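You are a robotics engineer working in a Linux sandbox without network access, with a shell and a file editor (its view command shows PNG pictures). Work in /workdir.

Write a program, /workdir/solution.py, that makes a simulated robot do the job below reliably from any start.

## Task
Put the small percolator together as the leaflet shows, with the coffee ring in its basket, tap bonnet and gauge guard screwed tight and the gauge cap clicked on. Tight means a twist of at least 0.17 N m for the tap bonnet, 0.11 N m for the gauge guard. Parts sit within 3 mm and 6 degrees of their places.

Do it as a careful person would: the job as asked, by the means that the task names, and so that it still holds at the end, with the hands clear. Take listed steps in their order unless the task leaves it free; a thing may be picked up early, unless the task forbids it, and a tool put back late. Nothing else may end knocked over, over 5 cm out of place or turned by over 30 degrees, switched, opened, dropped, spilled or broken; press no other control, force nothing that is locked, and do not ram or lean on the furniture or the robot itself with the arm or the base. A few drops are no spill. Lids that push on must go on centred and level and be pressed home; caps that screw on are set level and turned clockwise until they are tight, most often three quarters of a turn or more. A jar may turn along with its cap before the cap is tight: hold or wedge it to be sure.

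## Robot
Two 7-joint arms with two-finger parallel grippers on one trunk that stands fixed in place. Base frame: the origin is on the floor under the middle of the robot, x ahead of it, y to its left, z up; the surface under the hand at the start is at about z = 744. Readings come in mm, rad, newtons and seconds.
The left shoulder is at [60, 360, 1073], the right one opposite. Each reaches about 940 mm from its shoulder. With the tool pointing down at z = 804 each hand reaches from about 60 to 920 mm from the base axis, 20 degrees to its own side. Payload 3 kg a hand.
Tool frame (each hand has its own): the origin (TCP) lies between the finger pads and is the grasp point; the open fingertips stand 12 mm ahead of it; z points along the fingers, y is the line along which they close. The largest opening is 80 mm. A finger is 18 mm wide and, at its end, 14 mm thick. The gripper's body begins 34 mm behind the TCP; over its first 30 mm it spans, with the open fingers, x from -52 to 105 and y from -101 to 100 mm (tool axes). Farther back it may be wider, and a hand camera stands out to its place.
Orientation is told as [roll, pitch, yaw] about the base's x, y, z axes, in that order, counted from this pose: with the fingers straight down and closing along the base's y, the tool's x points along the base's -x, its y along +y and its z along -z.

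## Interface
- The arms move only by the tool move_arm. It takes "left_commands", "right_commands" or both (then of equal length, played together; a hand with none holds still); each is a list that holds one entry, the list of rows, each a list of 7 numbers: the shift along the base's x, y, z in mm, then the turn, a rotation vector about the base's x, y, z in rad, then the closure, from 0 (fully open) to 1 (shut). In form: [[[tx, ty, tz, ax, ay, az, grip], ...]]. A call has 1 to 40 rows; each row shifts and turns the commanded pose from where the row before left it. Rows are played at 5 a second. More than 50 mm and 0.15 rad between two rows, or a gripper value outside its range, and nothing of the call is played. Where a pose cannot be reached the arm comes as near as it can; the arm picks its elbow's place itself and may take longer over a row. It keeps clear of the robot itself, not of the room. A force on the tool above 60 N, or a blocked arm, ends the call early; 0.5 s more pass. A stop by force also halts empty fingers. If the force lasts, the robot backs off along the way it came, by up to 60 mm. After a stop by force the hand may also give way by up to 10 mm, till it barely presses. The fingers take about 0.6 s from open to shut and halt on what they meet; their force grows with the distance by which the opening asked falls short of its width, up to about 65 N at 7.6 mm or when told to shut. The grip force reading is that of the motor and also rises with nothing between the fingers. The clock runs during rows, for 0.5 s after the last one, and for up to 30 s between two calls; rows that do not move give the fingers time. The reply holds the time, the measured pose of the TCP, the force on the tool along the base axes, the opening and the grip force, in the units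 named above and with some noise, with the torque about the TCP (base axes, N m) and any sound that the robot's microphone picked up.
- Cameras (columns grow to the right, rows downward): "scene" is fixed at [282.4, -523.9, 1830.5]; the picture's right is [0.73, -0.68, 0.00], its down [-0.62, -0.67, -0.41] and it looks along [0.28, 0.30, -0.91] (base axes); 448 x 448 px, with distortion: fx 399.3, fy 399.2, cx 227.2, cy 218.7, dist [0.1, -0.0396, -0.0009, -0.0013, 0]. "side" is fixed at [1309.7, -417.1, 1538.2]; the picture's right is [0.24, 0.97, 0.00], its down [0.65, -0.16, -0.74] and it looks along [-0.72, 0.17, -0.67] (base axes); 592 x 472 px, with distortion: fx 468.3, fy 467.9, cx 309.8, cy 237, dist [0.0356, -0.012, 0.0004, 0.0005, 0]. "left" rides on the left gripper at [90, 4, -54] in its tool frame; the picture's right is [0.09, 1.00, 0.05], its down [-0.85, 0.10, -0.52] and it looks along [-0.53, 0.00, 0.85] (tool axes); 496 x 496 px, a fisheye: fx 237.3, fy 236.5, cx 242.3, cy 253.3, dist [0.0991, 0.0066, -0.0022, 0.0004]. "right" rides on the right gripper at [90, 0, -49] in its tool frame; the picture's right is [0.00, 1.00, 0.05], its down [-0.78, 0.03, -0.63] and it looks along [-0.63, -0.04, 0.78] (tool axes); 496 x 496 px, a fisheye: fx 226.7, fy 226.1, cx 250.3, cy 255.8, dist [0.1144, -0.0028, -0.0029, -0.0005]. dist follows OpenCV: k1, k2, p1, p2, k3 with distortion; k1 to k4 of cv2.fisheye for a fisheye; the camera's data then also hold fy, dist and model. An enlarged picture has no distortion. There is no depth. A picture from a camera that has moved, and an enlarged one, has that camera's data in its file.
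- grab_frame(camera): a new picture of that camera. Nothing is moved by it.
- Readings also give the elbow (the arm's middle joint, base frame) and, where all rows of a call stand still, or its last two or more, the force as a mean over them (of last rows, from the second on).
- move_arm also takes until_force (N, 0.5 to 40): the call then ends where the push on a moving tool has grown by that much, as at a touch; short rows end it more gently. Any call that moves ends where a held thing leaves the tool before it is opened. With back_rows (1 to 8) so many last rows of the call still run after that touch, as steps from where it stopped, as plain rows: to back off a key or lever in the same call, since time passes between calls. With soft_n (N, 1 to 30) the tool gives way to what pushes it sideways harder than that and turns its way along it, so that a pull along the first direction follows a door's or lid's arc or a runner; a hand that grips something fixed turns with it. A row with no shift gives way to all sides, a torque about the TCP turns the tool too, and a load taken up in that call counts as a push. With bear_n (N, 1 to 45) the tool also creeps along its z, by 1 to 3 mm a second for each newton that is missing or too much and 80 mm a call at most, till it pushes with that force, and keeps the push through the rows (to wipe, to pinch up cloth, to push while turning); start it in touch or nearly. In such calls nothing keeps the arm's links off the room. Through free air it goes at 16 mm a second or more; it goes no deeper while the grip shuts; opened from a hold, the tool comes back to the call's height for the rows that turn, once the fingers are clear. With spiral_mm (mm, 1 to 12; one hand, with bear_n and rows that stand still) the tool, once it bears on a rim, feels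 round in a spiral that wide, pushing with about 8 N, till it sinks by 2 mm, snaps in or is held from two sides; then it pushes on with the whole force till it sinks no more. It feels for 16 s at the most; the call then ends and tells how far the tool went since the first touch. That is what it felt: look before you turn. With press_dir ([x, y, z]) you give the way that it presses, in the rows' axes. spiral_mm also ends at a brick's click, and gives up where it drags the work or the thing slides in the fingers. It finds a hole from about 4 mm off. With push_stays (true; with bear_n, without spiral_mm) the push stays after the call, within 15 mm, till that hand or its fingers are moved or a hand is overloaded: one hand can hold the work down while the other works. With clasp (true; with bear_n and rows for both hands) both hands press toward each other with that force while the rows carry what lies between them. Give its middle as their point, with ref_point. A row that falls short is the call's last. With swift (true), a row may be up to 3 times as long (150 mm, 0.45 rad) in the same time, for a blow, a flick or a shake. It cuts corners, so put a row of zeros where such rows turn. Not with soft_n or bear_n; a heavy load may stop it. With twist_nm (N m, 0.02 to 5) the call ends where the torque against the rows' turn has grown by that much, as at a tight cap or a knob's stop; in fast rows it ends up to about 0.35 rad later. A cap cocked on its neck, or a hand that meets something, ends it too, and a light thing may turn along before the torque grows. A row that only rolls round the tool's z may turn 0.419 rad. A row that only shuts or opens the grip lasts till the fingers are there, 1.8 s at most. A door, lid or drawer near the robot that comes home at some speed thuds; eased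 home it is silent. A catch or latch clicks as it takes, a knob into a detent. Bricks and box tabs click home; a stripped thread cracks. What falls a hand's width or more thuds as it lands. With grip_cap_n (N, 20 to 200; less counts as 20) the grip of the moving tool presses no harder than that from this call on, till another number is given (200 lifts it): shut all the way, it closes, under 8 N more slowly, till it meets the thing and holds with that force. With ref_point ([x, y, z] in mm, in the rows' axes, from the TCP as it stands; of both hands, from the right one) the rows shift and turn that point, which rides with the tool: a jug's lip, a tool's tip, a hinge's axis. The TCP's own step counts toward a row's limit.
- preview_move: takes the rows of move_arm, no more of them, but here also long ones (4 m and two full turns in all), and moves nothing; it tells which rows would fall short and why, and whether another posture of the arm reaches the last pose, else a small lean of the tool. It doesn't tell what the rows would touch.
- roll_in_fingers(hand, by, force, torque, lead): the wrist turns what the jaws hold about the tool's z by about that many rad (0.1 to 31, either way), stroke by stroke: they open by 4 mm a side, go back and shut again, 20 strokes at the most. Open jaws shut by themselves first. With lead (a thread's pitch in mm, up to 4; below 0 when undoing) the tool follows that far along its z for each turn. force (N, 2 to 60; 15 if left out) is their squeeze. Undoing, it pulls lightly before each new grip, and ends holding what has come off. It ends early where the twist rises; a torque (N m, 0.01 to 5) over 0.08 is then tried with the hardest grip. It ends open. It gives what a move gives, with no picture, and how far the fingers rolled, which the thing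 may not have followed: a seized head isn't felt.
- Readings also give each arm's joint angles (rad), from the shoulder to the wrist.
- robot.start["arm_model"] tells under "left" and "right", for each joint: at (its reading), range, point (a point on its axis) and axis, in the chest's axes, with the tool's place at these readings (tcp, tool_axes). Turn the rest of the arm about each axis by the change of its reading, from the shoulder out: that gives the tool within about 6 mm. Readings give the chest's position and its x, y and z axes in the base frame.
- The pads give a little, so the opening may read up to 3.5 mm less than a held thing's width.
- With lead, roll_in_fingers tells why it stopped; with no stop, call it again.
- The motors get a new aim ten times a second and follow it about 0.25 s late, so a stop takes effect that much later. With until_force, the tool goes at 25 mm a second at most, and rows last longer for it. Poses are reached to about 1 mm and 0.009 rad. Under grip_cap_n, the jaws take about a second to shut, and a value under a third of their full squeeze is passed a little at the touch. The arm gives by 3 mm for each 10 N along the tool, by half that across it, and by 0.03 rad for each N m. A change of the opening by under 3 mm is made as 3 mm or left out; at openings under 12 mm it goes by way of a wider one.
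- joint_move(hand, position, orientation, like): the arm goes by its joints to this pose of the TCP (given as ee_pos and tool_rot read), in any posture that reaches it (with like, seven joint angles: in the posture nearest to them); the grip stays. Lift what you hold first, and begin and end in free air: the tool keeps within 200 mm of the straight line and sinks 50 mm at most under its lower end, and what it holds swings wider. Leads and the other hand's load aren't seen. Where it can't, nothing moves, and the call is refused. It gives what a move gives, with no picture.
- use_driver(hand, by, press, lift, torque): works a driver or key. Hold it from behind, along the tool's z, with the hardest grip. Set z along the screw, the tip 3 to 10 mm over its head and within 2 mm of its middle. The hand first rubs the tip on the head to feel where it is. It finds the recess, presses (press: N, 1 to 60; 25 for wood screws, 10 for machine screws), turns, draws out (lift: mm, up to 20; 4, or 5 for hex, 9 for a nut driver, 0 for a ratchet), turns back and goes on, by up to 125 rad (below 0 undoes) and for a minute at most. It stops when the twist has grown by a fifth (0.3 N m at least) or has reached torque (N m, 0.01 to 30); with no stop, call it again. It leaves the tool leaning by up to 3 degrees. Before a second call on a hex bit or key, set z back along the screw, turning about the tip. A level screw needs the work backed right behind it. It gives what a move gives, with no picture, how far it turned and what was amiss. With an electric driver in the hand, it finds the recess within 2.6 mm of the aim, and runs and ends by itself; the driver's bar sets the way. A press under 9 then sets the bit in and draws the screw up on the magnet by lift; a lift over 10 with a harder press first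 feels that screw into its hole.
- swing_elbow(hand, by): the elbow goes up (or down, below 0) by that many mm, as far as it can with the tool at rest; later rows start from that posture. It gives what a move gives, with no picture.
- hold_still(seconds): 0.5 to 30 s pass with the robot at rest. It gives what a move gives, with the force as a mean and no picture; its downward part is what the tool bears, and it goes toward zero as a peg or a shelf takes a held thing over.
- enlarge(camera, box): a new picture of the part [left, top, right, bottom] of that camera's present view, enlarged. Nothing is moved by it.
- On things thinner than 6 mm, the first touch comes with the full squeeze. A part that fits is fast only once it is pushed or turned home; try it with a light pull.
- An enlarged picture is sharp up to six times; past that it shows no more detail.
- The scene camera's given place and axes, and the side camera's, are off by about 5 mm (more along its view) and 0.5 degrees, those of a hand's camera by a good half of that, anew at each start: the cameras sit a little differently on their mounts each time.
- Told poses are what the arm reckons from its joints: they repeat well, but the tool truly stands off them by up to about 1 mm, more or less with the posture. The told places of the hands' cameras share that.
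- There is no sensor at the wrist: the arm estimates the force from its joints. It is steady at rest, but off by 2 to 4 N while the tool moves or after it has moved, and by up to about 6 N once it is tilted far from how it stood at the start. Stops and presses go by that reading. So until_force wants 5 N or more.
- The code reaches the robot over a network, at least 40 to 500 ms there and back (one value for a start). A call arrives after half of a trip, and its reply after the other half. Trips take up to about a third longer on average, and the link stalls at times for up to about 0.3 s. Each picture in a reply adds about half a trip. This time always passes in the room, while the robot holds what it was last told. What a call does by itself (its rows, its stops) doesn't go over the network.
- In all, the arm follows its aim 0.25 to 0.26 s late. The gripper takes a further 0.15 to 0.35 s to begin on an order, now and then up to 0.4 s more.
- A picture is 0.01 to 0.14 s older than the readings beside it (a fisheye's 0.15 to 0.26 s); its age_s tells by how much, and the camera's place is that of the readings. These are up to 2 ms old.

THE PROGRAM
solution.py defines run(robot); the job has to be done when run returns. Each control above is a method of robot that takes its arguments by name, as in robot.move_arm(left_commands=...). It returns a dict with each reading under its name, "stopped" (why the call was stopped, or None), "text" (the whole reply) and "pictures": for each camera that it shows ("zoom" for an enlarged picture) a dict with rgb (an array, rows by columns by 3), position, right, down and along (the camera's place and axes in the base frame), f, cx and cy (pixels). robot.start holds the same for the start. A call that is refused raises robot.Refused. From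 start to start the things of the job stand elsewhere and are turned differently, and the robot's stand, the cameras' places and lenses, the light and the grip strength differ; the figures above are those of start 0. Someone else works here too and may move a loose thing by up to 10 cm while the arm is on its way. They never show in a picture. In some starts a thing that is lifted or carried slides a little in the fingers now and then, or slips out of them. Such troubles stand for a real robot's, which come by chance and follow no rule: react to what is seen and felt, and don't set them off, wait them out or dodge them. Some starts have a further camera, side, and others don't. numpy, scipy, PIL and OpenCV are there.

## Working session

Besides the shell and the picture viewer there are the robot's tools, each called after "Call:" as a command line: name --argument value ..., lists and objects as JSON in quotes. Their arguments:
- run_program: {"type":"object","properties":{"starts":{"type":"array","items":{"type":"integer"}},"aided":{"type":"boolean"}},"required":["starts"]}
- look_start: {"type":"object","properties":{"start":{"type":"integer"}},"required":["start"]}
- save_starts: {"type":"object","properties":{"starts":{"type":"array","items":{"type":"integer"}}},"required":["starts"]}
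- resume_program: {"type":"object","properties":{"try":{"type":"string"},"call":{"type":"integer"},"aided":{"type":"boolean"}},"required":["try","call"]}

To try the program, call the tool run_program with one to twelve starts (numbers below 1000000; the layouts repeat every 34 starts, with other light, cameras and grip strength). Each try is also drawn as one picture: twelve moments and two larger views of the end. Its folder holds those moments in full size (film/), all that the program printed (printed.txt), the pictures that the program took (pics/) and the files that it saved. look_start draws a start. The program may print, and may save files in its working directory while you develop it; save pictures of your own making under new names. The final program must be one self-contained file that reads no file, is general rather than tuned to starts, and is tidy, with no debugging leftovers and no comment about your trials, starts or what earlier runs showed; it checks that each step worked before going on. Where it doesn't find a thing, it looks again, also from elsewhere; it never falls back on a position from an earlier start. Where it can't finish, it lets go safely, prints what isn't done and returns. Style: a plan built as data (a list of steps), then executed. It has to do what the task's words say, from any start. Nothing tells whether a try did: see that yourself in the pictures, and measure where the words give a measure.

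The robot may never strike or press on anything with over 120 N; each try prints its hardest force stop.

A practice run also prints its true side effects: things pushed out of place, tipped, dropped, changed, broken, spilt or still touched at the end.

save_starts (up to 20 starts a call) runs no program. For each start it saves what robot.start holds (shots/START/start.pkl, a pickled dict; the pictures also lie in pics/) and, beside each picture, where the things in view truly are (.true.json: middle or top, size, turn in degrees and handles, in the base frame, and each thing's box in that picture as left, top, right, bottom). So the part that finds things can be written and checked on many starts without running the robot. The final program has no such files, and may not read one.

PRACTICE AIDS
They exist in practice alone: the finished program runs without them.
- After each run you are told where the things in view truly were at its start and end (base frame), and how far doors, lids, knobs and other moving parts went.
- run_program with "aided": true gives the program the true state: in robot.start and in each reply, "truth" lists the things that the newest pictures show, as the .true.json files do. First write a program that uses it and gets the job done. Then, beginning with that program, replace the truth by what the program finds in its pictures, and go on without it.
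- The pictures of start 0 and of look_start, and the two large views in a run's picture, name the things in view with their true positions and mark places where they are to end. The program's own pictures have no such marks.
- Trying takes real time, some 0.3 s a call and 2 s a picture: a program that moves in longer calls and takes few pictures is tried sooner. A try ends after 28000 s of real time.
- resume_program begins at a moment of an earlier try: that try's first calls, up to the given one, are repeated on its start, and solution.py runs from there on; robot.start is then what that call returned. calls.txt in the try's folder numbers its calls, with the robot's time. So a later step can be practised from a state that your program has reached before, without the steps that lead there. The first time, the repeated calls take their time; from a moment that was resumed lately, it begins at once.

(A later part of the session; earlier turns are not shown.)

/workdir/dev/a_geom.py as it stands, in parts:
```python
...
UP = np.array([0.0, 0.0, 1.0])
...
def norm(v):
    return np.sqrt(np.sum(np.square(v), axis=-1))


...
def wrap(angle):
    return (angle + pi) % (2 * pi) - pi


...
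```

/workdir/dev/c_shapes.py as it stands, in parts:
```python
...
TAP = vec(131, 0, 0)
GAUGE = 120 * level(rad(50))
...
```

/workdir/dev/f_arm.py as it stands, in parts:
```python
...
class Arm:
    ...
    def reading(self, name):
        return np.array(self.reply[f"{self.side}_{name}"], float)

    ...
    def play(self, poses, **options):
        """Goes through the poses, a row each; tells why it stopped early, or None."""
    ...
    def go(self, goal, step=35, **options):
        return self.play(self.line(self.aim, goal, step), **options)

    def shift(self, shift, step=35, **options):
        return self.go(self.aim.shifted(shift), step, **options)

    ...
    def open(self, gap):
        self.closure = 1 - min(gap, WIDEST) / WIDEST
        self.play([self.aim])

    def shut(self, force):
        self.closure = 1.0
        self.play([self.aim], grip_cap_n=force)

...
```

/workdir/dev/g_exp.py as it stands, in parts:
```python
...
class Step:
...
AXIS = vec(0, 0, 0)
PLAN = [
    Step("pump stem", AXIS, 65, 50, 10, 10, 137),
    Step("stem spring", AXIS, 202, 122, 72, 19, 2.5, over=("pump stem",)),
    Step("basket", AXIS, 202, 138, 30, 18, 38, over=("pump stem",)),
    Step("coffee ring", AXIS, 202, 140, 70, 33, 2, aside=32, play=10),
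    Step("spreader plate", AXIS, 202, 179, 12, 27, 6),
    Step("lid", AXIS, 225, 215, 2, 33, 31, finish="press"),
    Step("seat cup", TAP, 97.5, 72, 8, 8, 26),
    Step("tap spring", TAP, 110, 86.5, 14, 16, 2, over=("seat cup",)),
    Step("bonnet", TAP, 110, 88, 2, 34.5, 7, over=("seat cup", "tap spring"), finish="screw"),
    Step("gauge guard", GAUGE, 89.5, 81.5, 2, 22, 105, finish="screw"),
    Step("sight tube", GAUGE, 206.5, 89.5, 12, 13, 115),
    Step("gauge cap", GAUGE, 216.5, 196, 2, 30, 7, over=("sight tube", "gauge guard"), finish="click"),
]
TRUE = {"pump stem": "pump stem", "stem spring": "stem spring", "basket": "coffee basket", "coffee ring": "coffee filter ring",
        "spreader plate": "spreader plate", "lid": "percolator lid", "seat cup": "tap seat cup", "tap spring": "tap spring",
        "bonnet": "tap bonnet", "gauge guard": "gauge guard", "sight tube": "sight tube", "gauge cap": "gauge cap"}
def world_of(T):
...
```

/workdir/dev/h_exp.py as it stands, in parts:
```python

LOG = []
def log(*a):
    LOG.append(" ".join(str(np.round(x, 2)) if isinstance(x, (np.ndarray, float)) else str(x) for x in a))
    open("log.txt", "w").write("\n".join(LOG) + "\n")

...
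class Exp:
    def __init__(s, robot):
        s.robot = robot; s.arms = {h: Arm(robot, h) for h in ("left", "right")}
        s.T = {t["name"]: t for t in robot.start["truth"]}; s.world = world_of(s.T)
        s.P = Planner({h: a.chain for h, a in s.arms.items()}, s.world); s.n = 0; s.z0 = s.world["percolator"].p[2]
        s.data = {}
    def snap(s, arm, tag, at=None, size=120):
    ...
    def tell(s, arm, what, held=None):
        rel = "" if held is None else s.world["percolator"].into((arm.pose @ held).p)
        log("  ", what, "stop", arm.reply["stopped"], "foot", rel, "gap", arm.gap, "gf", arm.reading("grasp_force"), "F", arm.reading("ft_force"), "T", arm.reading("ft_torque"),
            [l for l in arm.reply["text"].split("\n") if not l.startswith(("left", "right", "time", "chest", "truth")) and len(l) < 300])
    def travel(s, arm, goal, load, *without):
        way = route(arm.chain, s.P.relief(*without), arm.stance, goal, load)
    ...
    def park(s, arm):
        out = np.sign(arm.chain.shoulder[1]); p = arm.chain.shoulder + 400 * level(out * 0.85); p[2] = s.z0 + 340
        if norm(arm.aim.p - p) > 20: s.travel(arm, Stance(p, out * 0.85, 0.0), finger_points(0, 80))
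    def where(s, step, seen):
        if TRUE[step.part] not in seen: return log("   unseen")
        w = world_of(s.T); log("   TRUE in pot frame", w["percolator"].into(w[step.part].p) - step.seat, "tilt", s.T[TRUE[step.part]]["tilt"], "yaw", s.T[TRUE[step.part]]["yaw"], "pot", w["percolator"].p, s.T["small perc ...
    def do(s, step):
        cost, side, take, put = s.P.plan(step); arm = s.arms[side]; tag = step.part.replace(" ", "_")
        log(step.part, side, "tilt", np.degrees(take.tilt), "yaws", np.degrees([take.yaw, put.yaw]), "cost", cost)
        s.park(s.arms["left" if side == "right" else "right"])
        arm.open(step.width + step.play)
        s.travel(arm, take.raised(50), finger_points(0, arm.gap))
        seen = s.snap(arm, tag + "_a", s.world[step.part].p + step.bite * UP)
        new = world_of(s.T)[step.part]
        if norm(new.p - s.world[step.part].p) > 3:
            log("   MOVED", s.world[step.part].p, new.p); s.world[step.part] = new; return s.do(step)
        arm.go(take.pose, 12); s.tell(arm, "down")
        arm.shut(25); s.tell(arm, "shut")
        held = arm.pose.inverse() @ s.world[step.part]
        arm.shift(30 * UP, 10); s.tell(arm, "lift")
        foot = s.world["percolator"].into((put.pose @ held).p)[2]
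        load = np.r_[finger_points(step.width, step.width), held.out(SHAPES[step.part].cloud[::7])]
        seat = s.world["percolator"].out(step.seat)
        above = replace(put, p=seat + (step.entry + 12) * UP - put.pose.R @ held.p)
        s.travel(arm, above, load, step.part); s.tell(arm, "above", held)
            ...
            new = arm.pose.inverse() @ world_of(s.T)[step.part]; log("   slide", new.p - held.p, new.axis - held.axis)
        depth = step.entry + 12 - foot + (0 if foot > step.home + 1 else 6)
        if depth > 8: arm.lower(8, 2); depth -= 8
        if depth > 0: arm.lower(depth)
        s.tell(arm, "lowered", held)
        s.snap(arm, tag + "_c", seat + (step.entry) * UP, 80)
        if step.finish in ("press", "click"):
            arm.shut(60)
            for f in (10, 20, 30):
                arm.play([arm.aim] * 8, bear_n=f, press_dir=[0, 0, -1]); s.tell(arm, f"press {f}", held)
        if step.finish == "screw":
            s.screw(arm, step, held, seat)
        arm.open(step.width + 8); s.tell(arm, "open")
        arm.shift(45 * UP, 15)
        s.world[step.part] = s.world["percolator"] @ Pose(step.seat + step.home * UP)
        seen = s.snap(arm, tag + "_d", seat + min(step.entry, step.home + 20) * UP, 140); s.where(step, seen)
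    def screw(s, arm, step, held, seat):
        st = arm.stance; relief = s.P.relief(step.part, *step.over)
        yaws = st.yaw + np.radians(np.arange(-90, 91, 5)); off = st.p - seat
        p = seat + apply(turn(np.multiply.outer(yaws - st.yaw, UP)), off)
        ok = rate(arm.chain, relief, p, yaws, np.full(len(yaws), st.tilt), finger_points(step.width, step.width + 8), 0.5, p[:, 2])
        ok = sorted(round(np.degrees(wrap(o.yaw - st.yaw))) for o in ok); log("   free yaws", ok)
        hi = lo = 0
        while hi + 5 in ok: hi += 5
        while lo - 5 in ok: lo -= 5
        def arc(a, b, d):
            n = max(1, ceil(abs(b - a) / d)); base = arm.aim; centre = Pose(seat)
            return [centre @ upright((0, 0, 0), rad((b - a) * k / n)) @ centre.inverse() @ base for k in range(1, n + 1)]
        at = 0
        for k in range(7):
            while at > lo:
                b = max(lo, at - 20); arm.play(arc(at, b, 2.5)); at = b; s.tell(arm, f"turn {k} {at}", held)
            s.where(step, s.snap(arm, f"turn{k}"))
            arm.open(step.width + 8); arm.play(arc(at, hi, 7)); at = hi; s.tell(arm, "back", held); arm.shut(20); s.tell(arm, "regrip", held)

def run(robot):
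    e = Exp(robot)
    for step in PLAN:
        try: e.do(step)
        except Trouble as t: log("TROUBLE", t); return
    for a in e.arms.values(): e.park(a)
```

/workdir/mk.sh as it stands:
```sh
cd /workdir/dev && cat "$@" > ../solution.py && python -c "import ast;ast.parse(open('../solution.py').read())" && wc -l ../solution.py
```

View /workdir/v/m.png

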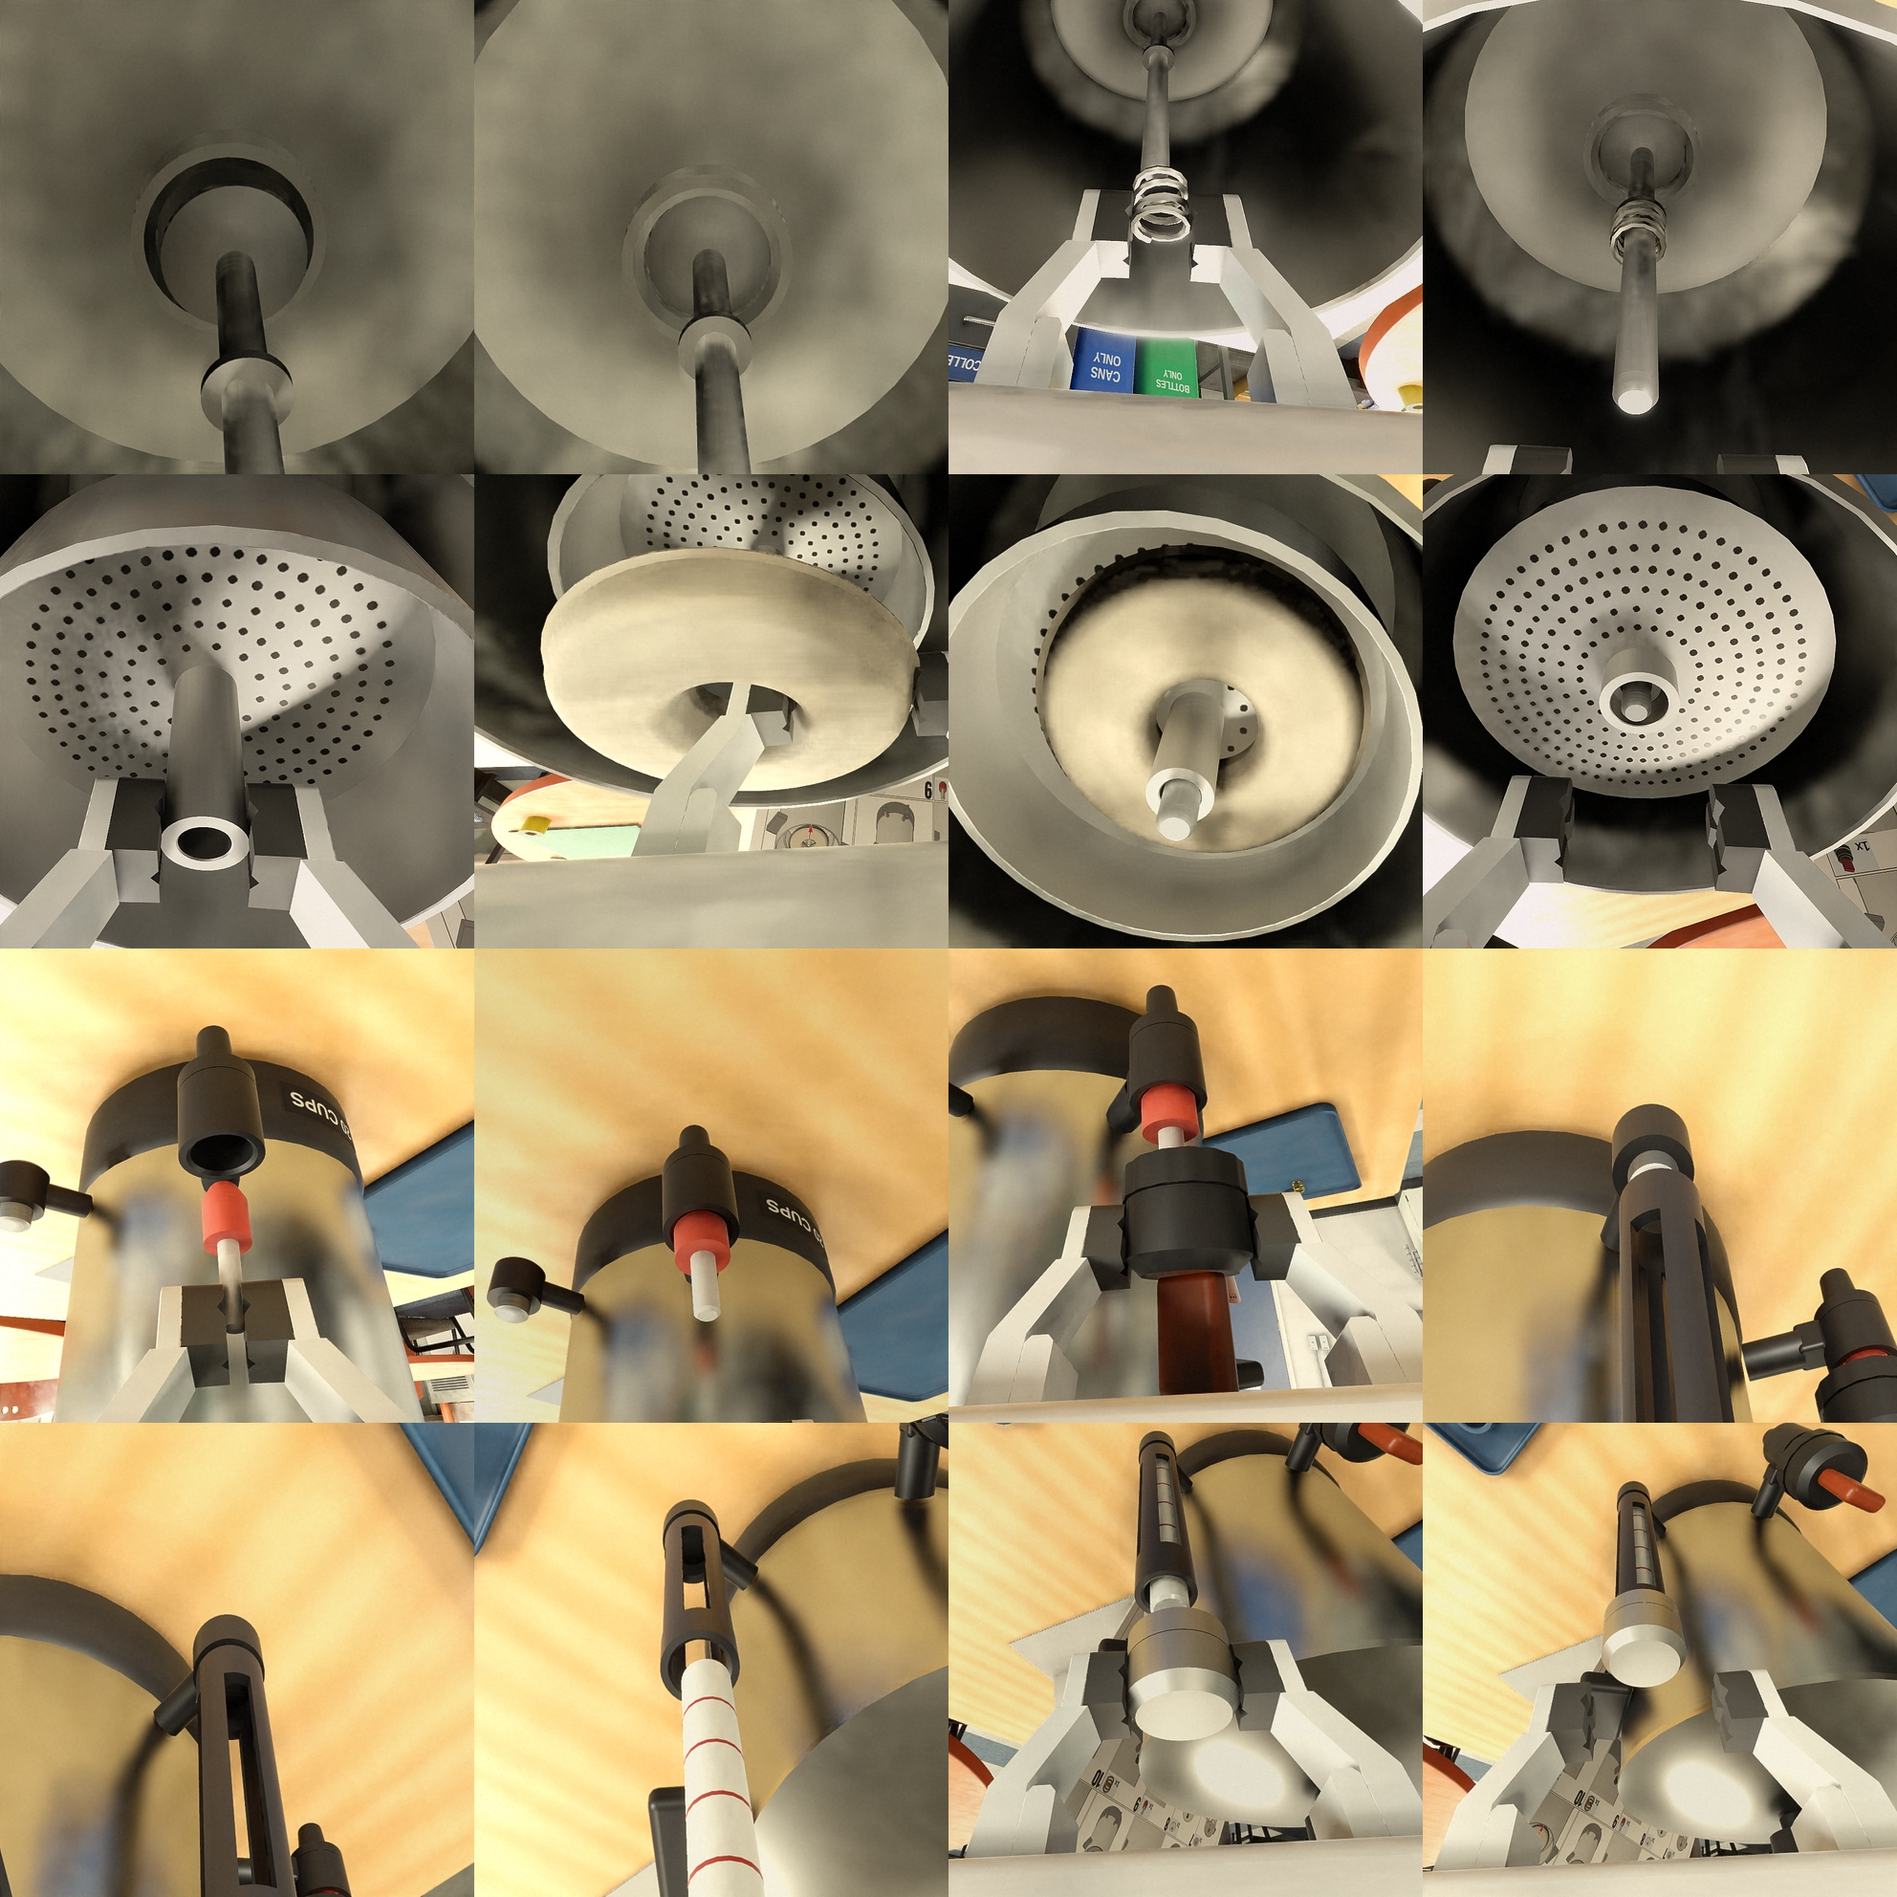

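```bash
cd /workdir && python - <<'E'
import re
s=open('dev/g_exp.py').read()
s=s.replace('''    Step("pump stem", AXIS, 65, 50, 10, 10, 137),
    Step("stem spring", AXIS, 202, 122, 72, 19, 2.5, over=("pump stem",)),
    Step("basket", AXIS, 202, 138, 30, 18, 38, over=("pump stem",)),
    Step("coffee ring", AXIS, 202, 140, 70, 33, 2, aside=32, play=10),
    Step("spreader plate", AXIS, 202, 179, 12, 27, 6),
    Step("lid", AXIS, 225, 215, 2, 33, 31, finish="press"),
    Step("seat cup", TAP, 97.5, 72, 8, 8, 26),''','''    Step("pump stem", AXIS, 72, 62, 10, 10, 135),
    Step("stem spring", AXIS, 212, 133.5, 72, 19, 3, over=("pump stem",)),
    Step("basket", AXIS, 212, 149.5, 30, 18, 36, over=("pump stem",)),
    Step("coffee ring", AXIS, 212, 152, 70, 35, 2, aside=32, play=8),
    Step("spreader plate", AXIS, 212, 192, 12, 27, 6),
    Step("lid", AXIS, 225, 217.5, 2, 33, 31, finish="press"),
    Step("seat cup", TAP, 97.5, 72, 8, 8, 28, finish="press"),''')
s=s.replace('Step("gauge guard", GAUGE, 89.5, 81.5','Step("gauge guard", GAUGE, 90.5, 82.5').replace('GAUGE, 206.5, 89.5','GAUGE, 207.5, 90.5').replace('216.5, 196','217.5, 201')
open('dev/g_exp.py','w').write(s)
s=open('dev/h_exp.py').read()
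s=s.replace('''        new = world_of(s.T)[step.part]
        if norm(new.p - s.world[step.part].p) > 3:
            log("   MOVED", s.world[step.part].p, new.p); s.world[step.part] = new; return s.do(step)
        arm.go(take.pose, 12); s.tell(arm, "down")''','''        moved = False
        for n, new in world_of(s.T).items():
            if n not in s.done and n != "leaflet" and norm(new.p - s.world[n].p) > 1.5:
                log("   MOVED", n, s.world[n].p, new.p); s.world[n] = new; moved = True
        if moved: return s.do(step)
        arm.go(take.pose, 5, until_force=7); s.tell(arm, "down")''')
s=s.replace('s.data = {}','s.done = set()').replace('''        arm.shift(45 * UP, 15)
''','''        arm.shift(45 * UP, 15); s.done.add(step.part)
''')
s=s.replace('''[l for l in arm.reply["text"].split("\\n") if not l.startswith(("left", "right", "time", "chest", "truth")) and len(l) < 300])''','''[l for l in arm.reply["text"].split("\\n") if not l.startswith(("left", "right", "time", "chest", "truth", "stop")) and len(l) < 300])''')
s=s.replace('"stop", arm.reply["stopped"],','"stop", str(arm.reply["stopped"])[:60],').replace('LOG = []','LOG = []\nnp.set_printoptions(suppress=True)')
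s=s.replace('for f in (10, 20, 30):','for f in (6, 10, 15, 20, 30):')
a=s.index('        at = 0\n        for k in range(7)'); b=s.index('def run(robot)')
s=s[:a]+'''        at = 0; grip = 20; stuck = 0; last = None
        for k in range(26):
            tz = []
            while at > lo:
                b = max(lo, at - 10); arm.play(arc(at, b, 2.5)); at = b; tz.append(arm.reading("ft_torque")[2])
                if "heard" in arm.reply["text"]: s.tell(arm, "HEARD", held)
            log("   tz", np.array(tz)); s.tell(arm, f"turn {k} grip {grip}", held)
            s.where(step, s.snap(arm, f"turn{k}")); yaw = s.T[TRUE[step.part]]["yaw"]
            if last is not None and abs(np.degrees(wrap(rad(last - yaw)))) < 0.6 * (hi - lo):
                stuck += 1; grip = (20, 20, 30, 45, 65, 65)[stuck]
                if stuck == 5: break
            last = yaw
            arm.open(step.width + 8); arm.play(arc(at, hi, 7)); at = hi; arm.shut(grip)

def run(robot):
    e = Exp(robot)
    for step in PLAN[6:10]:
        try: e.do(step)
        except Trouble as t: log("TROUBLE", t); return
    for a in e.arms.values(): e.park(a)
'''
open('dev/h_exp.py','w').write(s)
E
sh mk.sh a_geom.py b_kin.py c_shapes.py e_plan.py f_arm.py g_exp.py h_exp.py
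```

```text
674 ../solution.py
```

Call:
run_program --starts '[28]' --aided true

```text
start 28: the program ran to its end; ended at 874 s after 547 calls; force stops 0; side effects: none; picture: runs/013_start28/film.png
truly, at the start (base frame, mm): pump stem middle [619.0, 128.0, 814.0], turned 40.0 degrees; stem spring middle [574.0, 154.0, 747.0], turned 178.0 degrees; coffee basket middle [572.0, 271.0, 764.0], turned 34.0 degrees; coffee filter ring middle [565.0, -329.0, 748.0], turned -119.0 degrees; spreader plate middle [462.0, 164.0, 747.0], turned -52.0 degrees; percolator lid middle [681.0, -459.0, 763.0], turned 64.0 degrees; tap seat cup middle [448.0, 286.0, 758.0], turned -147.0 degrees; tap spring middle [572.0, 370.0, 742.0], turned -171.0 degrees; sight tube middle [681.0, -301.0, 803.0], turned 167.0 degrees; tap bonnet middle [405.0, 268.0, 767.0], turned 149.0 degrees; gauge guard middle [737.0, -323.0, 802.0], turned 52.0 degrees; gauge cap middle [512.0, -448.0, 751.0], turned -128.0 degrees; basket tray middle [525.0, 208.0, 741.0], turned -87.0 degrees; small percolator middle [631.0, -81.0, 848.0], turned -127.0 degrees; percolator leaflet middle [852.0, 200.0, 868.0], turned -82.0 degrees; lid tray middle [629.0, -413.0, 747.0], turned -95.0 degrees
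truly, at the end (base frame, mm): pump stem middle [619.0, 128.0, 814.0], turned 40.0 degrees; stem spring middle [574.0, 154.0, 747.0], turned 178.0 degrees; coffee basket middle [572.0, 271.0, 764.0], turned 34.0 degrees; coffee filter ring middle [565.0, -329.0, 748.0], turned -119.0 degrees; spreader plate middle [462.0, 164.0, 747.0], turned -52.0 degrees; percolator lid middle [681.0, -459.0, 763.0], turned 64.0 degrees; tap seat cup middle [598.0, -43.0, 828.0], turned -96.0 degrees; tap spring middle [598.0, -43.0, 832.0], turned -139.0 degrees; sight tube middle [681.0, -301.0, 803.0], turned 167.0 degrees; tap bonnet middle [597.0, -43.0, 852.0], turned -63.0 degrees; gauge guard middle [552.0, -138.0, 880.0], turned 94.0 degrees; gauge cap middle [512.0, -448.0, 751.0], turned -128.0 degrees
```

```bash
cd /workdir; cut -c1-200 runs/013_start28/log.txt | sed 's/TRUE in pot frame/T/; s/stop None//'
```

```text
seat cup left tilt 22.0 yaws [-120.  -45.] cost 3.12
   down  foot  gap 24.0 gf 0.1 F [ 0.7 -0.1 -0.4] T [0.06 0.1  0.11] []
   shut  foot  gap 4.3 gf 22.1 F [ 0.7 -0.1 -0.4] T [0.06 0.11 0.11] []
   lift  foot  gap 4.3 gf 21.9 F [ 0.   1.1 -1.1] T [-0.07 -0.01 -0.11] []
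   above  foot [130.32  -0.24 110.4 ] gap 4.3 gf 22.0 F [ 0.5 -1.  -0.4] T [ 0.09 -0.18  0.09] []
   T [ -0.5   -0.77 110.  ] tilt 0 yaw -73.0 pot [653.76 -98.15 735.  ] -127.0
   slide [0.38 0.5  0.28] [-0. -0.  0.]
   lowered stop stopped in row 12 (left hand): the force on the tool changed foot [130.28  -1.02  93.1 ] gap 4.3 gf 22.1 F [ 0.8 -0.6  0.5] T [-0.04  0.05  0.09] []
   press 6  foot [129.98  -0.76  90.71] gap 3.5 gf 60.2 F [ 1.1 -0.7  3.7] T [-0.13  0.08  0.09] []
   press 10  foot [130.06  -0.7   89.91] gap 3.8 gf 60.7 F [-1.1  1.6 10.2] T [-0.04  0.08  0.09] []
   press 15  foot [129.97  -0.55  87.71] gap 3.8 gf 60.0 F [-1.7  1.1 15.1] T [-0.04  0.03  0.12] []
   press 20  foot [129.62  -0.42  80.42] gap 3.8 gf 59.9 F [-1.8 -0.2 16.1] T [ 0.16 -0.02  0.22] []
   press 30  foot [131.06  -0.79  72.12] gap 3.8 gf 59.9 F [-8.9  6.  29. ] T [ 0.08 -0.1   0.15] []
   open  foot  gap 15.7 gf 0.0 F [-0.2 -1.  -0.8] T [ 0.02 -0.17  0.05] []
   T [-0.3   0.63 74.  ] tilt 0 yaw -77.0 pot [653.76 -97.15 735.  ] -127.0
tap spring left tilt 15.0 yaws [-90. -45.] cost 4.63
   down  foot  gap 31.6 gf 0.1 F [ 0.5 -0.6 -0.4] T [0.23 0.08 0.06] []
   shut  foot  gap 14.6 gf 23.3 F [ 0.4 -0.1 -0.4] T [0.18 0.11 0.04] []
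   lift  foot  gap 14.6 gf 23.6 F [ 0.4 -0.6 -0.1] T [0.19 0.01 0.07] []
   above  foot [130.86  -0.48 122.4 ] gap 14.6 gf 23.1 F [-0.2 -0.1  0.4] T [ 0.11 -0.01  0.01] []
   T [ -0.3    0.63 122.  ] tilt 0 yaw -125.0 pot [653.76 -97.15 735.  ] -127.0
   slide [ 0.48 -0.37  0.29] [-0. -0.  0.]
   lowered  foot [131.23  -0.13  96.7 ] gap 14.6 gf 22.3 F [ 0.  -0.5  0.1] T [ 0.23 -0.07  0.18] []
   open  foot  gap 24.6 gf 0.0 F [ 0.1 -0.5  0.2] T [ 0.25 -0.06  0.18] []
   T [ 0.3  -0.17 90.  ] tilt 0 yaw -124.0 pot [653.76 -97.15 735.  ] -127.0
bonnet left tilt 22.0 yaws [-135.    0.] cost 6.82
   down  foot  gap 50.5 gf 0.1 F [ 1.2  0.5 -0.5] T [-0.1   0.11  0.25] []
   shut  foot  gap 33.8 gf 22.5 F [1.  0.7 0. ] T [-0.12  0.09  0.24] []
   lift  foot  gap 33.8 gf 23.2 F [ 1.3  0.7 -1.4] T [-0.05  0.24  0.  ] []
   above  foot [130.35  -0.69 120.4 ] gap 33.8 gf 22.6 F [-0.7 -0.4  0.3] T [ 0.17 -0.08 -0.09] []
   T [ -0.3    0.63 120.  ] tilt 0 yaw -76.0 pot [653.76 -97.15 735.  ] -127.0
   slide [ 1.15  0.15 -0.03] [-0. -0.  0.]
   lowered stop stopped in row 21 (left hand): the force on the tool changed foot [130.9   -0.57  93.5 ] gap 33.8 gf 22.3 F [-0.3 -0.3  0.9] T [0.06 0.07 0.01] []
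   free yaws [-75, -70, -65, -60, -55, -50, -45, -40, -35, -30, -25, -20, -15, -10, -5, 0, 5]
   tz [ 0.06  0.    0.08  0.17  0.16  0.13 -0.02 -0.06]
   turn 0 grip 20  foot [130.71   0.89  93.1 ] gap 33.8 gf 22.6 F [-1.8  2.9 -2. ] T [ 0.07  0.12 -0.06] []
   T [-0.31 -1.15 93.  ] tilt 0 yaw -151.0 pot [654.06 -97.75 735.  ] -126.0
   tz [ 0.11 -0.03  0.    0.04  0.2  -0.15  0.01 -0.01]
   turn 1 grip 20  foot [130.51   0.69  93.5 ] gap 33.5 gf 16.9 F [-4.5  2.1 -0.3] T [-0.01  0.13 -0.01] []
   T [ 1.1   0.44 93.  ] tilt 0 yaw 130.0 pot [654.76 -98.15 735.  ] -127.0
   tz [-0.08 -0.09 -0.05 -0.05  0.08 -0.04  0.04  0.19]
   turn 2 grip 20  foot [129.76   1.8   93.9 ] gap 33.2 gf 16.7 F [-5.8  4.2 -0.3] T [ 0.02 -0.18  0.19] []
   T [ 0.5  -0.56 93.  ] tilt 0 yaw 54.0 pot [655.06 -97.75 735.  ] -126.0
   tz [-0.12  0.2  -0.04  0.13  0.01  0.01  0.13  0.07]
   turn 3 grip 20  foot [128.26   1.07  93.3 ] gap 32.7 gf 16.5 F [-1.4  2.8  0.9] T [-0.01  0.1   0.07] []
   T [-0.3   0.63 92.  ] tilt 0 yaw -28.0 pot [654.76 -97.15 735.  ] -127.0
   tz [-0.05 -0.03  0.04 -0.16  0.   -0.03 -0.07 -0.07]
   turn 4 grip 20  foot [128.36   1.84  93.2 ] gap 33.5 gf 17.7 F [-0.8  2.6 -0.8] T [ 0.11  0.29 -0.07] []
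   T [ 0.5   1.23 92.  ] tilt 0 yaw -101.0 pot [654.76 -98.15 735.  ] -127.0
   tz [-0.18 -0.1  -0.1   0.01  0.11 -0.03  0.11  0.06]
   turn 5 grip 20  foot [128.31   2.22  93.69] gap 32.7 gf 18.5 F [-2.2  3.6  0. ] T [-0.05  0.12  0.06] []
   T [ 0.5   1.23 92.  ] tilt 0 yaw 180.0 pot [654.76 -98.15 735.  ] -127.0
   tz [-0.1  -0.06  0.03 -0.02  0.02  0.05  0.12 -0.02]
   turn 6 grip 20  foot [130.04   2.26  92.7 ] gap 33.5 gf 16.3 F [ 2.7 -1.5  0. ] T [-0.02 -0.01 -0.02] []
   T [-0.3   0.63 91.  ] tilt 0 yaw 100.0 pot [652.76 -97.15 735.  ] -127.0
   tz [ 0.01 -0.22 -0.01 -0.08 -0.04 -0.08  0.02  0.12]
   turn 7 grip 20  foot [130.19   3.41  92.7 ] gap 33.5 gf 17.6 F [-0.5 -1.3 -0.9] T [0.21 0.08 0.12] []
   T [-0.31 -1.15 91.  ] tilt 0 yaw 19.0 pot [652.06 -96.75 735.  ] -126.0
   tz [-0.1  -0.16 -0.04  0.06 -0.08 -0.02  0.04 -0.09]
   turn 8 grip 20  foot [129.62   1.4   94.1 ] gap 32.7 gf 17.2 F [-0.1 -0.3 -0.5] T [-0.07 -0.07 -0.09] []
   T [-0.3   0.63 92.  ] tilt 0 yaw -60.0 pot [653.76 -96.15 735.  ] -127.0
   tz [-0.07 -0.14  0.   -0.15 -0.17 -0.18 -0.11 -0.06]
   turn 9 grip 20  foot [131.27   1.75  92.8 ] gap 33.2 gf 17.4 F [-1.7  0.1  0.7] T [ 0.06 -0.1  -0.06] []
   T [-0.3   0.63 90.  ] tilt 0 yaw -143.0 pot [652.76 -96.15 735.  ] -127.0
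   tz [ 0.04  0.03 -0.07 -0.1   0.12 -0.09 -0.02 -0.01]
   turn 10 grip 20  foot [131.68   1.36  92.89] gap 33.5 gf 15.7 F [ 0.6 -0.7 -0.1] T [ 0.17 -0.02 -0.01] []
   T [-0.3   0.63 90.  ] tilt 0 yaw 137.0 pot [652.76 -97.15 735.  ] -127.0
   tz [-0.01 -0.02  0.04 -0.16 -0.06 -0.1  -0.12 -0.09]
   turn 11 grip 20  foot [131.87  -0.26  92.8 ] gap 32.7 gf 16.5 F [ 2.1 -1.2 -3.9] T [-0.08  0.01 -0.09] []
   T [ 0.3  -0.17 90.  ] tilt 0 yaw 59.0 pot [652.76 -96.15 735.  ] -127.0
   tz [-0.01 -0.01  0.05  0.02  0.13  0.06 -0.02 -0.01]
   turn 12 grip 20  foot [132.26  -0.97  93.09] gap 32.9 gf 17.1 F [-0.1  0.6 -3.9] T [-0.03 -0.03 -0.01] []
   T [ 0.3  -0.17 90.  ] tilt 0 yaw -25.0 pot [652.76 -95.15 735.  ] -127.0
   tz [ 0.05  0.18  0.08  0.1   0.16 -0.05  0.06  0.17]
   turn 13 grip 20  foot [128.8   -0.57  93.69] gap 33.2 gf 20.4 F [ 0.2 -1.1  1.8] T [-0.22  0.16  0.17] []
   T [-0.06 -1.18 89.  ] tilt 0 yaw -78.0 pot [652.46 -95.55 735.  ] -128.0
   tz [0.1  0.15 0.01 0.14 0.31 0.05 0.07 0.17]
   turn 14 grip 20  foot [128.27  -1.73  93.9 ] gap 33.2 gf 20.3 F [ 0.4 -0.9  0.4] T [-0.24  0.03  0.17] []
   T [-0.05  0.61 89.  ] tilt 0 yaw -78.0 pot [653.15 -95.94 735.  ] -129.0
   tz [ 0.17  0.2   0.13  0.33  0.18 -0.06  0.19  0.13]
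   turn 15 grip 20  foot [128.89  -0.93  93.5 ] gap 33.2 gf 21.2 F [ 0.6 -0.9 -1.1] T [-0.07  0.09  0.13] []
   T [-0.67 -0.39 89.  ] tilt 0 yaw -78.0 pot [652.46 -96.55 735.  ] -128.0
   tz [ 0.36  0.09 -0.02  0.39  0.41  0.07  0.49  0.46]
   turn 16 grip 30  foot [129.86  -2.15  93.19] gap 33.2 gf 33.0 F [ 2.7  2.  -0.9] T [-0.09  0.    0.46] []
   T [-0.2 -0.8 89. ] tilt 0 yaw -78.0 pot [652.15 -97.94 735.  ] -129.0
   tz [0.61 0.6  0.26 0.43 0.37 0.24 0.45 0.52]
   turn 17 grip 45  foot [130.72  -2.37  93.2 ] gap 32.9 gf 42.2 F [ 2.8  2.  -0.7] T [-0.03 -0.13  0.52] []
   T [ 0.44  0.22 89.  ] tilt 0 yaw -79.0 pot [ 651.83 -102.32  735.  ] -130.0
   tz [ 0.34  0.71  0.73  0.23  0.56  0.5   0.09 -0.14]
   turn 18 grip 65 stop stopped in row 4 (left hand): the held thing left the tool;  foot [130.97  -2.39  93.1 ] gap 0.0 gf 39.8 F [ 0.9  0.7 -0.6] T [-0.12 -0.11 -0.14] []
   T [ 0.44 -0.22 89.  ] tilt 0 yaw -57.0 pot [ 640.32 -147.83  735.  ] -140.0
   open  foot  gap 42.4 gf 0.1 F [ 1.1  0.5 -0.4] T [-0.07 -0.06 -0.16] []
   T [ 0.44 -0.22 89.  ] tilt 0 yaw -57.0 pot [ 640.32 -147.83  735.  ] -140.0
gauge guard right tilt 8.0 yaws [45. 45.] cost 2.36
   MOVED percolator [653.76 -98.15 735.  ] [ 640.32 -147.83  735.  ]
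gauge guard right tilt 8.0 yaws [-15.  30.] cost 2.45
   down  foot  gap 38.1 gf 0.1 F [1.5 1.1 1. ] T [-0.22  0.22  0.17] []
   shut  foot  gap 20.2 gf 23.6 F [1.4 1.3 0.9] T [-0.24  0.21  0.15] []
   lift  foot  gap 20.2 gf 24.2 F [ 0.8  1.  -1.8] T [-0.28  0.07 -0.09] []
   above  foot [ 77.26  91.85 102.1 ] gap 20.2 gf 24.0 F [0.3 0.6 0.2] T [-0.12  0.09  0.04] []
   T [  0.08   0.35 100.5 ] tilt 0 yaw 98.0 pot [ 640.32 -147.83  735.  ] -140.0
   slide [ 0.63 -0.12  1.53] [-0. -0.  0.]
   lowered stop stopped in row 12 (right hand): the force on the tool change foot [77.18 91.79 87.1 ] gap 20.2 gf 24.7 F [0.4 0.5 0.5] T [-0.12 -0.02  0.12] []
   free yaws [-75, -70, -65, -60, -55, -50, -45, -40, -35, -30, -25, -20, -15, -10, -5, 0, 5, 10, 15, 20]
   tz [ 0.2   0.13 -0.01  0.07  0.19  0.15  0.12  0.19]
   turn 0 grip 20  foot [77.51 92.85 86.91] gap 20.2 gf 23.8 F [-0.6  0.   0.2] T [-0.13  0.08  0.19] []
   T [-0.57 -0.41 86.5 ] tilt 0 yaw 23.0 pot [ 639.32 -147.83  735.  ] -140.0
   tz [-0.06 -0.03  0.1   0.02  0.08  0.18  0.08 -0.02  0.12  0.04]
   turn 1 grip 20  foot [77.1  93.97 86.81] gap 20.5 gf 15.9 F [-2.8  0.8 -0.1] T [-0.1   0.08  0.04] []
   T [ 1.02 -1.27 86.5 ] tilt 0 yaw -70.0 pot [ 639.7  -148.51  735.  ] -139.0
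   tz [-0.01  0.07  0.2   0.1   0.15  0.02  0.13 -0.02  0.08  0.15]
   turn 2 grip 20  foot [77.98 93.85 86.81] gap 21.3 gf 17.3 F [-0.3 -1.4  0.4] T [0.09 0.09 0.15] []
   T [ 0.84 -0.29 85.5 ] tilt 0 yaw -164.0 pot [ 639.32 -148.83  735.  ] -140.0
   tz [0.06 0.23 0.09 0.08 0.16 0.01 0.08 0.17 0.02 0.23]
   turn 3 grip 20  foot [77.62 94.07 86.71] gap 21.6 gf 17.4 F [-0.4 -3.8  0. ] T [-0.04 -0.09  0.23] []
   T [ 0.2  -1.06 85.5 ] tilt 0 yaw 102.0 pot [ 638.32 -148.83  735.  ] -140.0
   tz [0.01 0.14 0.2  0.05 0.06 0.13 0.21 0.11 0.16 0.09]
   turn 4 grip 20  foot [78.58 93.71 86.61] gap 21.9 gf 17.9 F [ 3.5 -3.  -0.2] T [0.16 0.45 0.09] []
   T [ 0.2  -1.06 84.5 ] tilt 0 yaw 6.0 pot [ 638.32 -148.83  735.  ] -140.0
   tz [ 0.1   0.15  0.   -0.02 -0.01 -0.01  0.12  0.09  0.13  0.31]
   turn 5 grip 20  foot [78.99 94.23 86.31] gap 21.6 gf 16.4 F [-0.2 -1.5 -1.9] T [-0.01 -0.11  0.31] []
   T [ 0.2  -1.06 84.5 ] tilt 0 yaw -90.0 pot [ 638.32 -148.83  735.  ] -140.0
   tz [ 0.13  0.04  0.16  0.16  0.11  0.15  0.19  0.09  0.02 -0.04]
   turn 6 grip 20  foot [79.68 93.94 86.5 ] gap 21.6 gf 16.8 F [3.1 1.6 0.7] T [-0.2  -0.15 -0.04] []
   T [ 0.2  -1.06 84.5 ] tilt 0 yaw 175.0 pot [ 638.32 -148.83  735.  ] -140.0
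   tz [-0.05  0.04  0.02  0.15 -0.03  0.03  0.17  0.13  0.22  0.04]
   turn 7 grip 20  foot [78.35 93.31 86.41] gap 21.3 gf 17.6 F [-4.5  0.3  1.2] T [-0.02  0.02  0.04] []
   T [ 0.84 -0.29 83.5 ] tilt 0 yaw 79.0 pot [ 639.32 -148.83  735.  ] -140.0
   tz [0.16 0.2  0.05 0.09 0.12 0.11 0.15 0.   0.05 0.1 ]
   turn 8 grip 20  foot [78.19 92.8  86.91] gap 20.0 gf 17.2 F [-3.9  0.4 -0.1] T [-0.13  0.07  0.1 ] []
   T [ 1.61 -0.93 83.5 ] tilt 0 yaw -21.0 pot [ 639.32 -148.83  735.  ] -140.0
   tz [ 0.08  0.21 -0.15  0.    0.04  0.08  0.07 -0.19 -0.03  0.16]
   turn 9 grip 20  foot [79.51 92.01 86.31] gap 20.0 gf 17.9 F [-5.9  2.2  0. ] T [-0.2  -0.3   0.16] []
   T [ 0.2  -1.06 82.5 ] tilt 0 yaw -112.0 pot [ 639.32 -147.83  735.  ] -140.0
   tz [0.09 0.12 0.08 0.06 0.   0.09 0.25 0.25 0.12 0.03]
   turn 10 grip 20  foot [79.91 91.72 86.31] gap 20.0 gf 17.4 F [-4.6 -1.7 -0.1] T [0.02 0.13 0.03] []
   T [ 0.97 -1.7  82.5 ] tilt 0 yaw 158.0 pot [ 640.32 -148.83  735.  ] -140.0
   tz [0.15 0.1  0.09 0.06 0.04 0.39 0.4  0.31 0.09 0.31]
   turn 11 grip 20  foot [79.34 90.57 86.81] gap 21.3 gf 18.5 F [ 0.3 -0.6 -0.4] T [ 0.   -0.05  0.31] []
   T [ 0.79 -0.7  82.5 ] tilt 0 yaw 98.0 pot [ 640.94 -148.15  735.  ] -141.0
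   tz [0.05 0.02 0.2  0.21 0.29 0.06 0.29 0.35 0.21 0.12]
   turn 12 grip 20  foot [79.04 90.43 87.11] gap 21.3 gf 18.0 F [-1.4 -1.4  2.2] T [-0.07 -0.07  0.12] []
   T [ 0.79 -0.7  82.5 ] tilt 0 yaw 98.0 pot [ 640.94 -148.15  735.  ] -141.0
   tz [-0.06  0.21  0.4   0.31  0.28  0.06  0.28  0.26  0.22  0.19]
   turn 13 grip 20  foot [78.68 89.94 86.81] gap 21.3 gf 23.4 F [ 0.8 -0.8  1.1] T [-0.05  0.18  0.19] []
   T [ 0.94 -2.11 82.5 ] tilt 0 yaw 97.0 pot [ 639.94 -148.15  735.  ] -141.0
   tz [0.15 0.16 0.51 0.33 0.14 0.08 0.46 0.28 0.11 0.19]
   turn 14 grip 30  foot [77.59 88.83 86.71] gap 21.3 gf 32.0 F [-1.8 -1.3  2.7] T [-0.12 -0.08  0.19] []
   T [ 0.77 -1.08 82.5 ] tilt 0 yaw 96.0 pot [ 640.55 -147.46  735.  ] -142.0
   tz [ 0.05  0.29  0.47  0.38  0.11  0.08 -0.03  0.11 -0.02 -0.01]
   turn 15 grip 45  foot [82.27 90.35 86.6 ] gap 0.0 gf 33.4 F [-5.1  0.5 -0.1] T [-0.01  0.19 -0.01] []
   T [ 0.15 -1.87 82.5 ] tilt 0 yaw 100.0 pot [ 660.55 -153.46  735.  ] -142.0
   tz [0.07 0.1  0.01 0.06 0.02 0.08 0.11 0.06 0.18 0.22]
   turn 16 grip 65  foot [82.48 90.34 86.9 ] gap 0.0 gf 45.8 F [-3.9  1.5  1.8] T [-0.22  0.18  0.22] []
   T [-0.03 -0.84 82.5 ] tilt 0 yaw 98.0 pot [ 662.15 -152.76  735.  ] -143.0
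   open  foot  gap 30.0 gf 0.0 F [-1.5  1.4  0.1] T [-0.06  0.2   0.24] []
   T [ 0.67 -0.94 82.5 ] tilt 0 yaw 94.0 pot [ 670.94 -151.63  735.  ] -146.0
```

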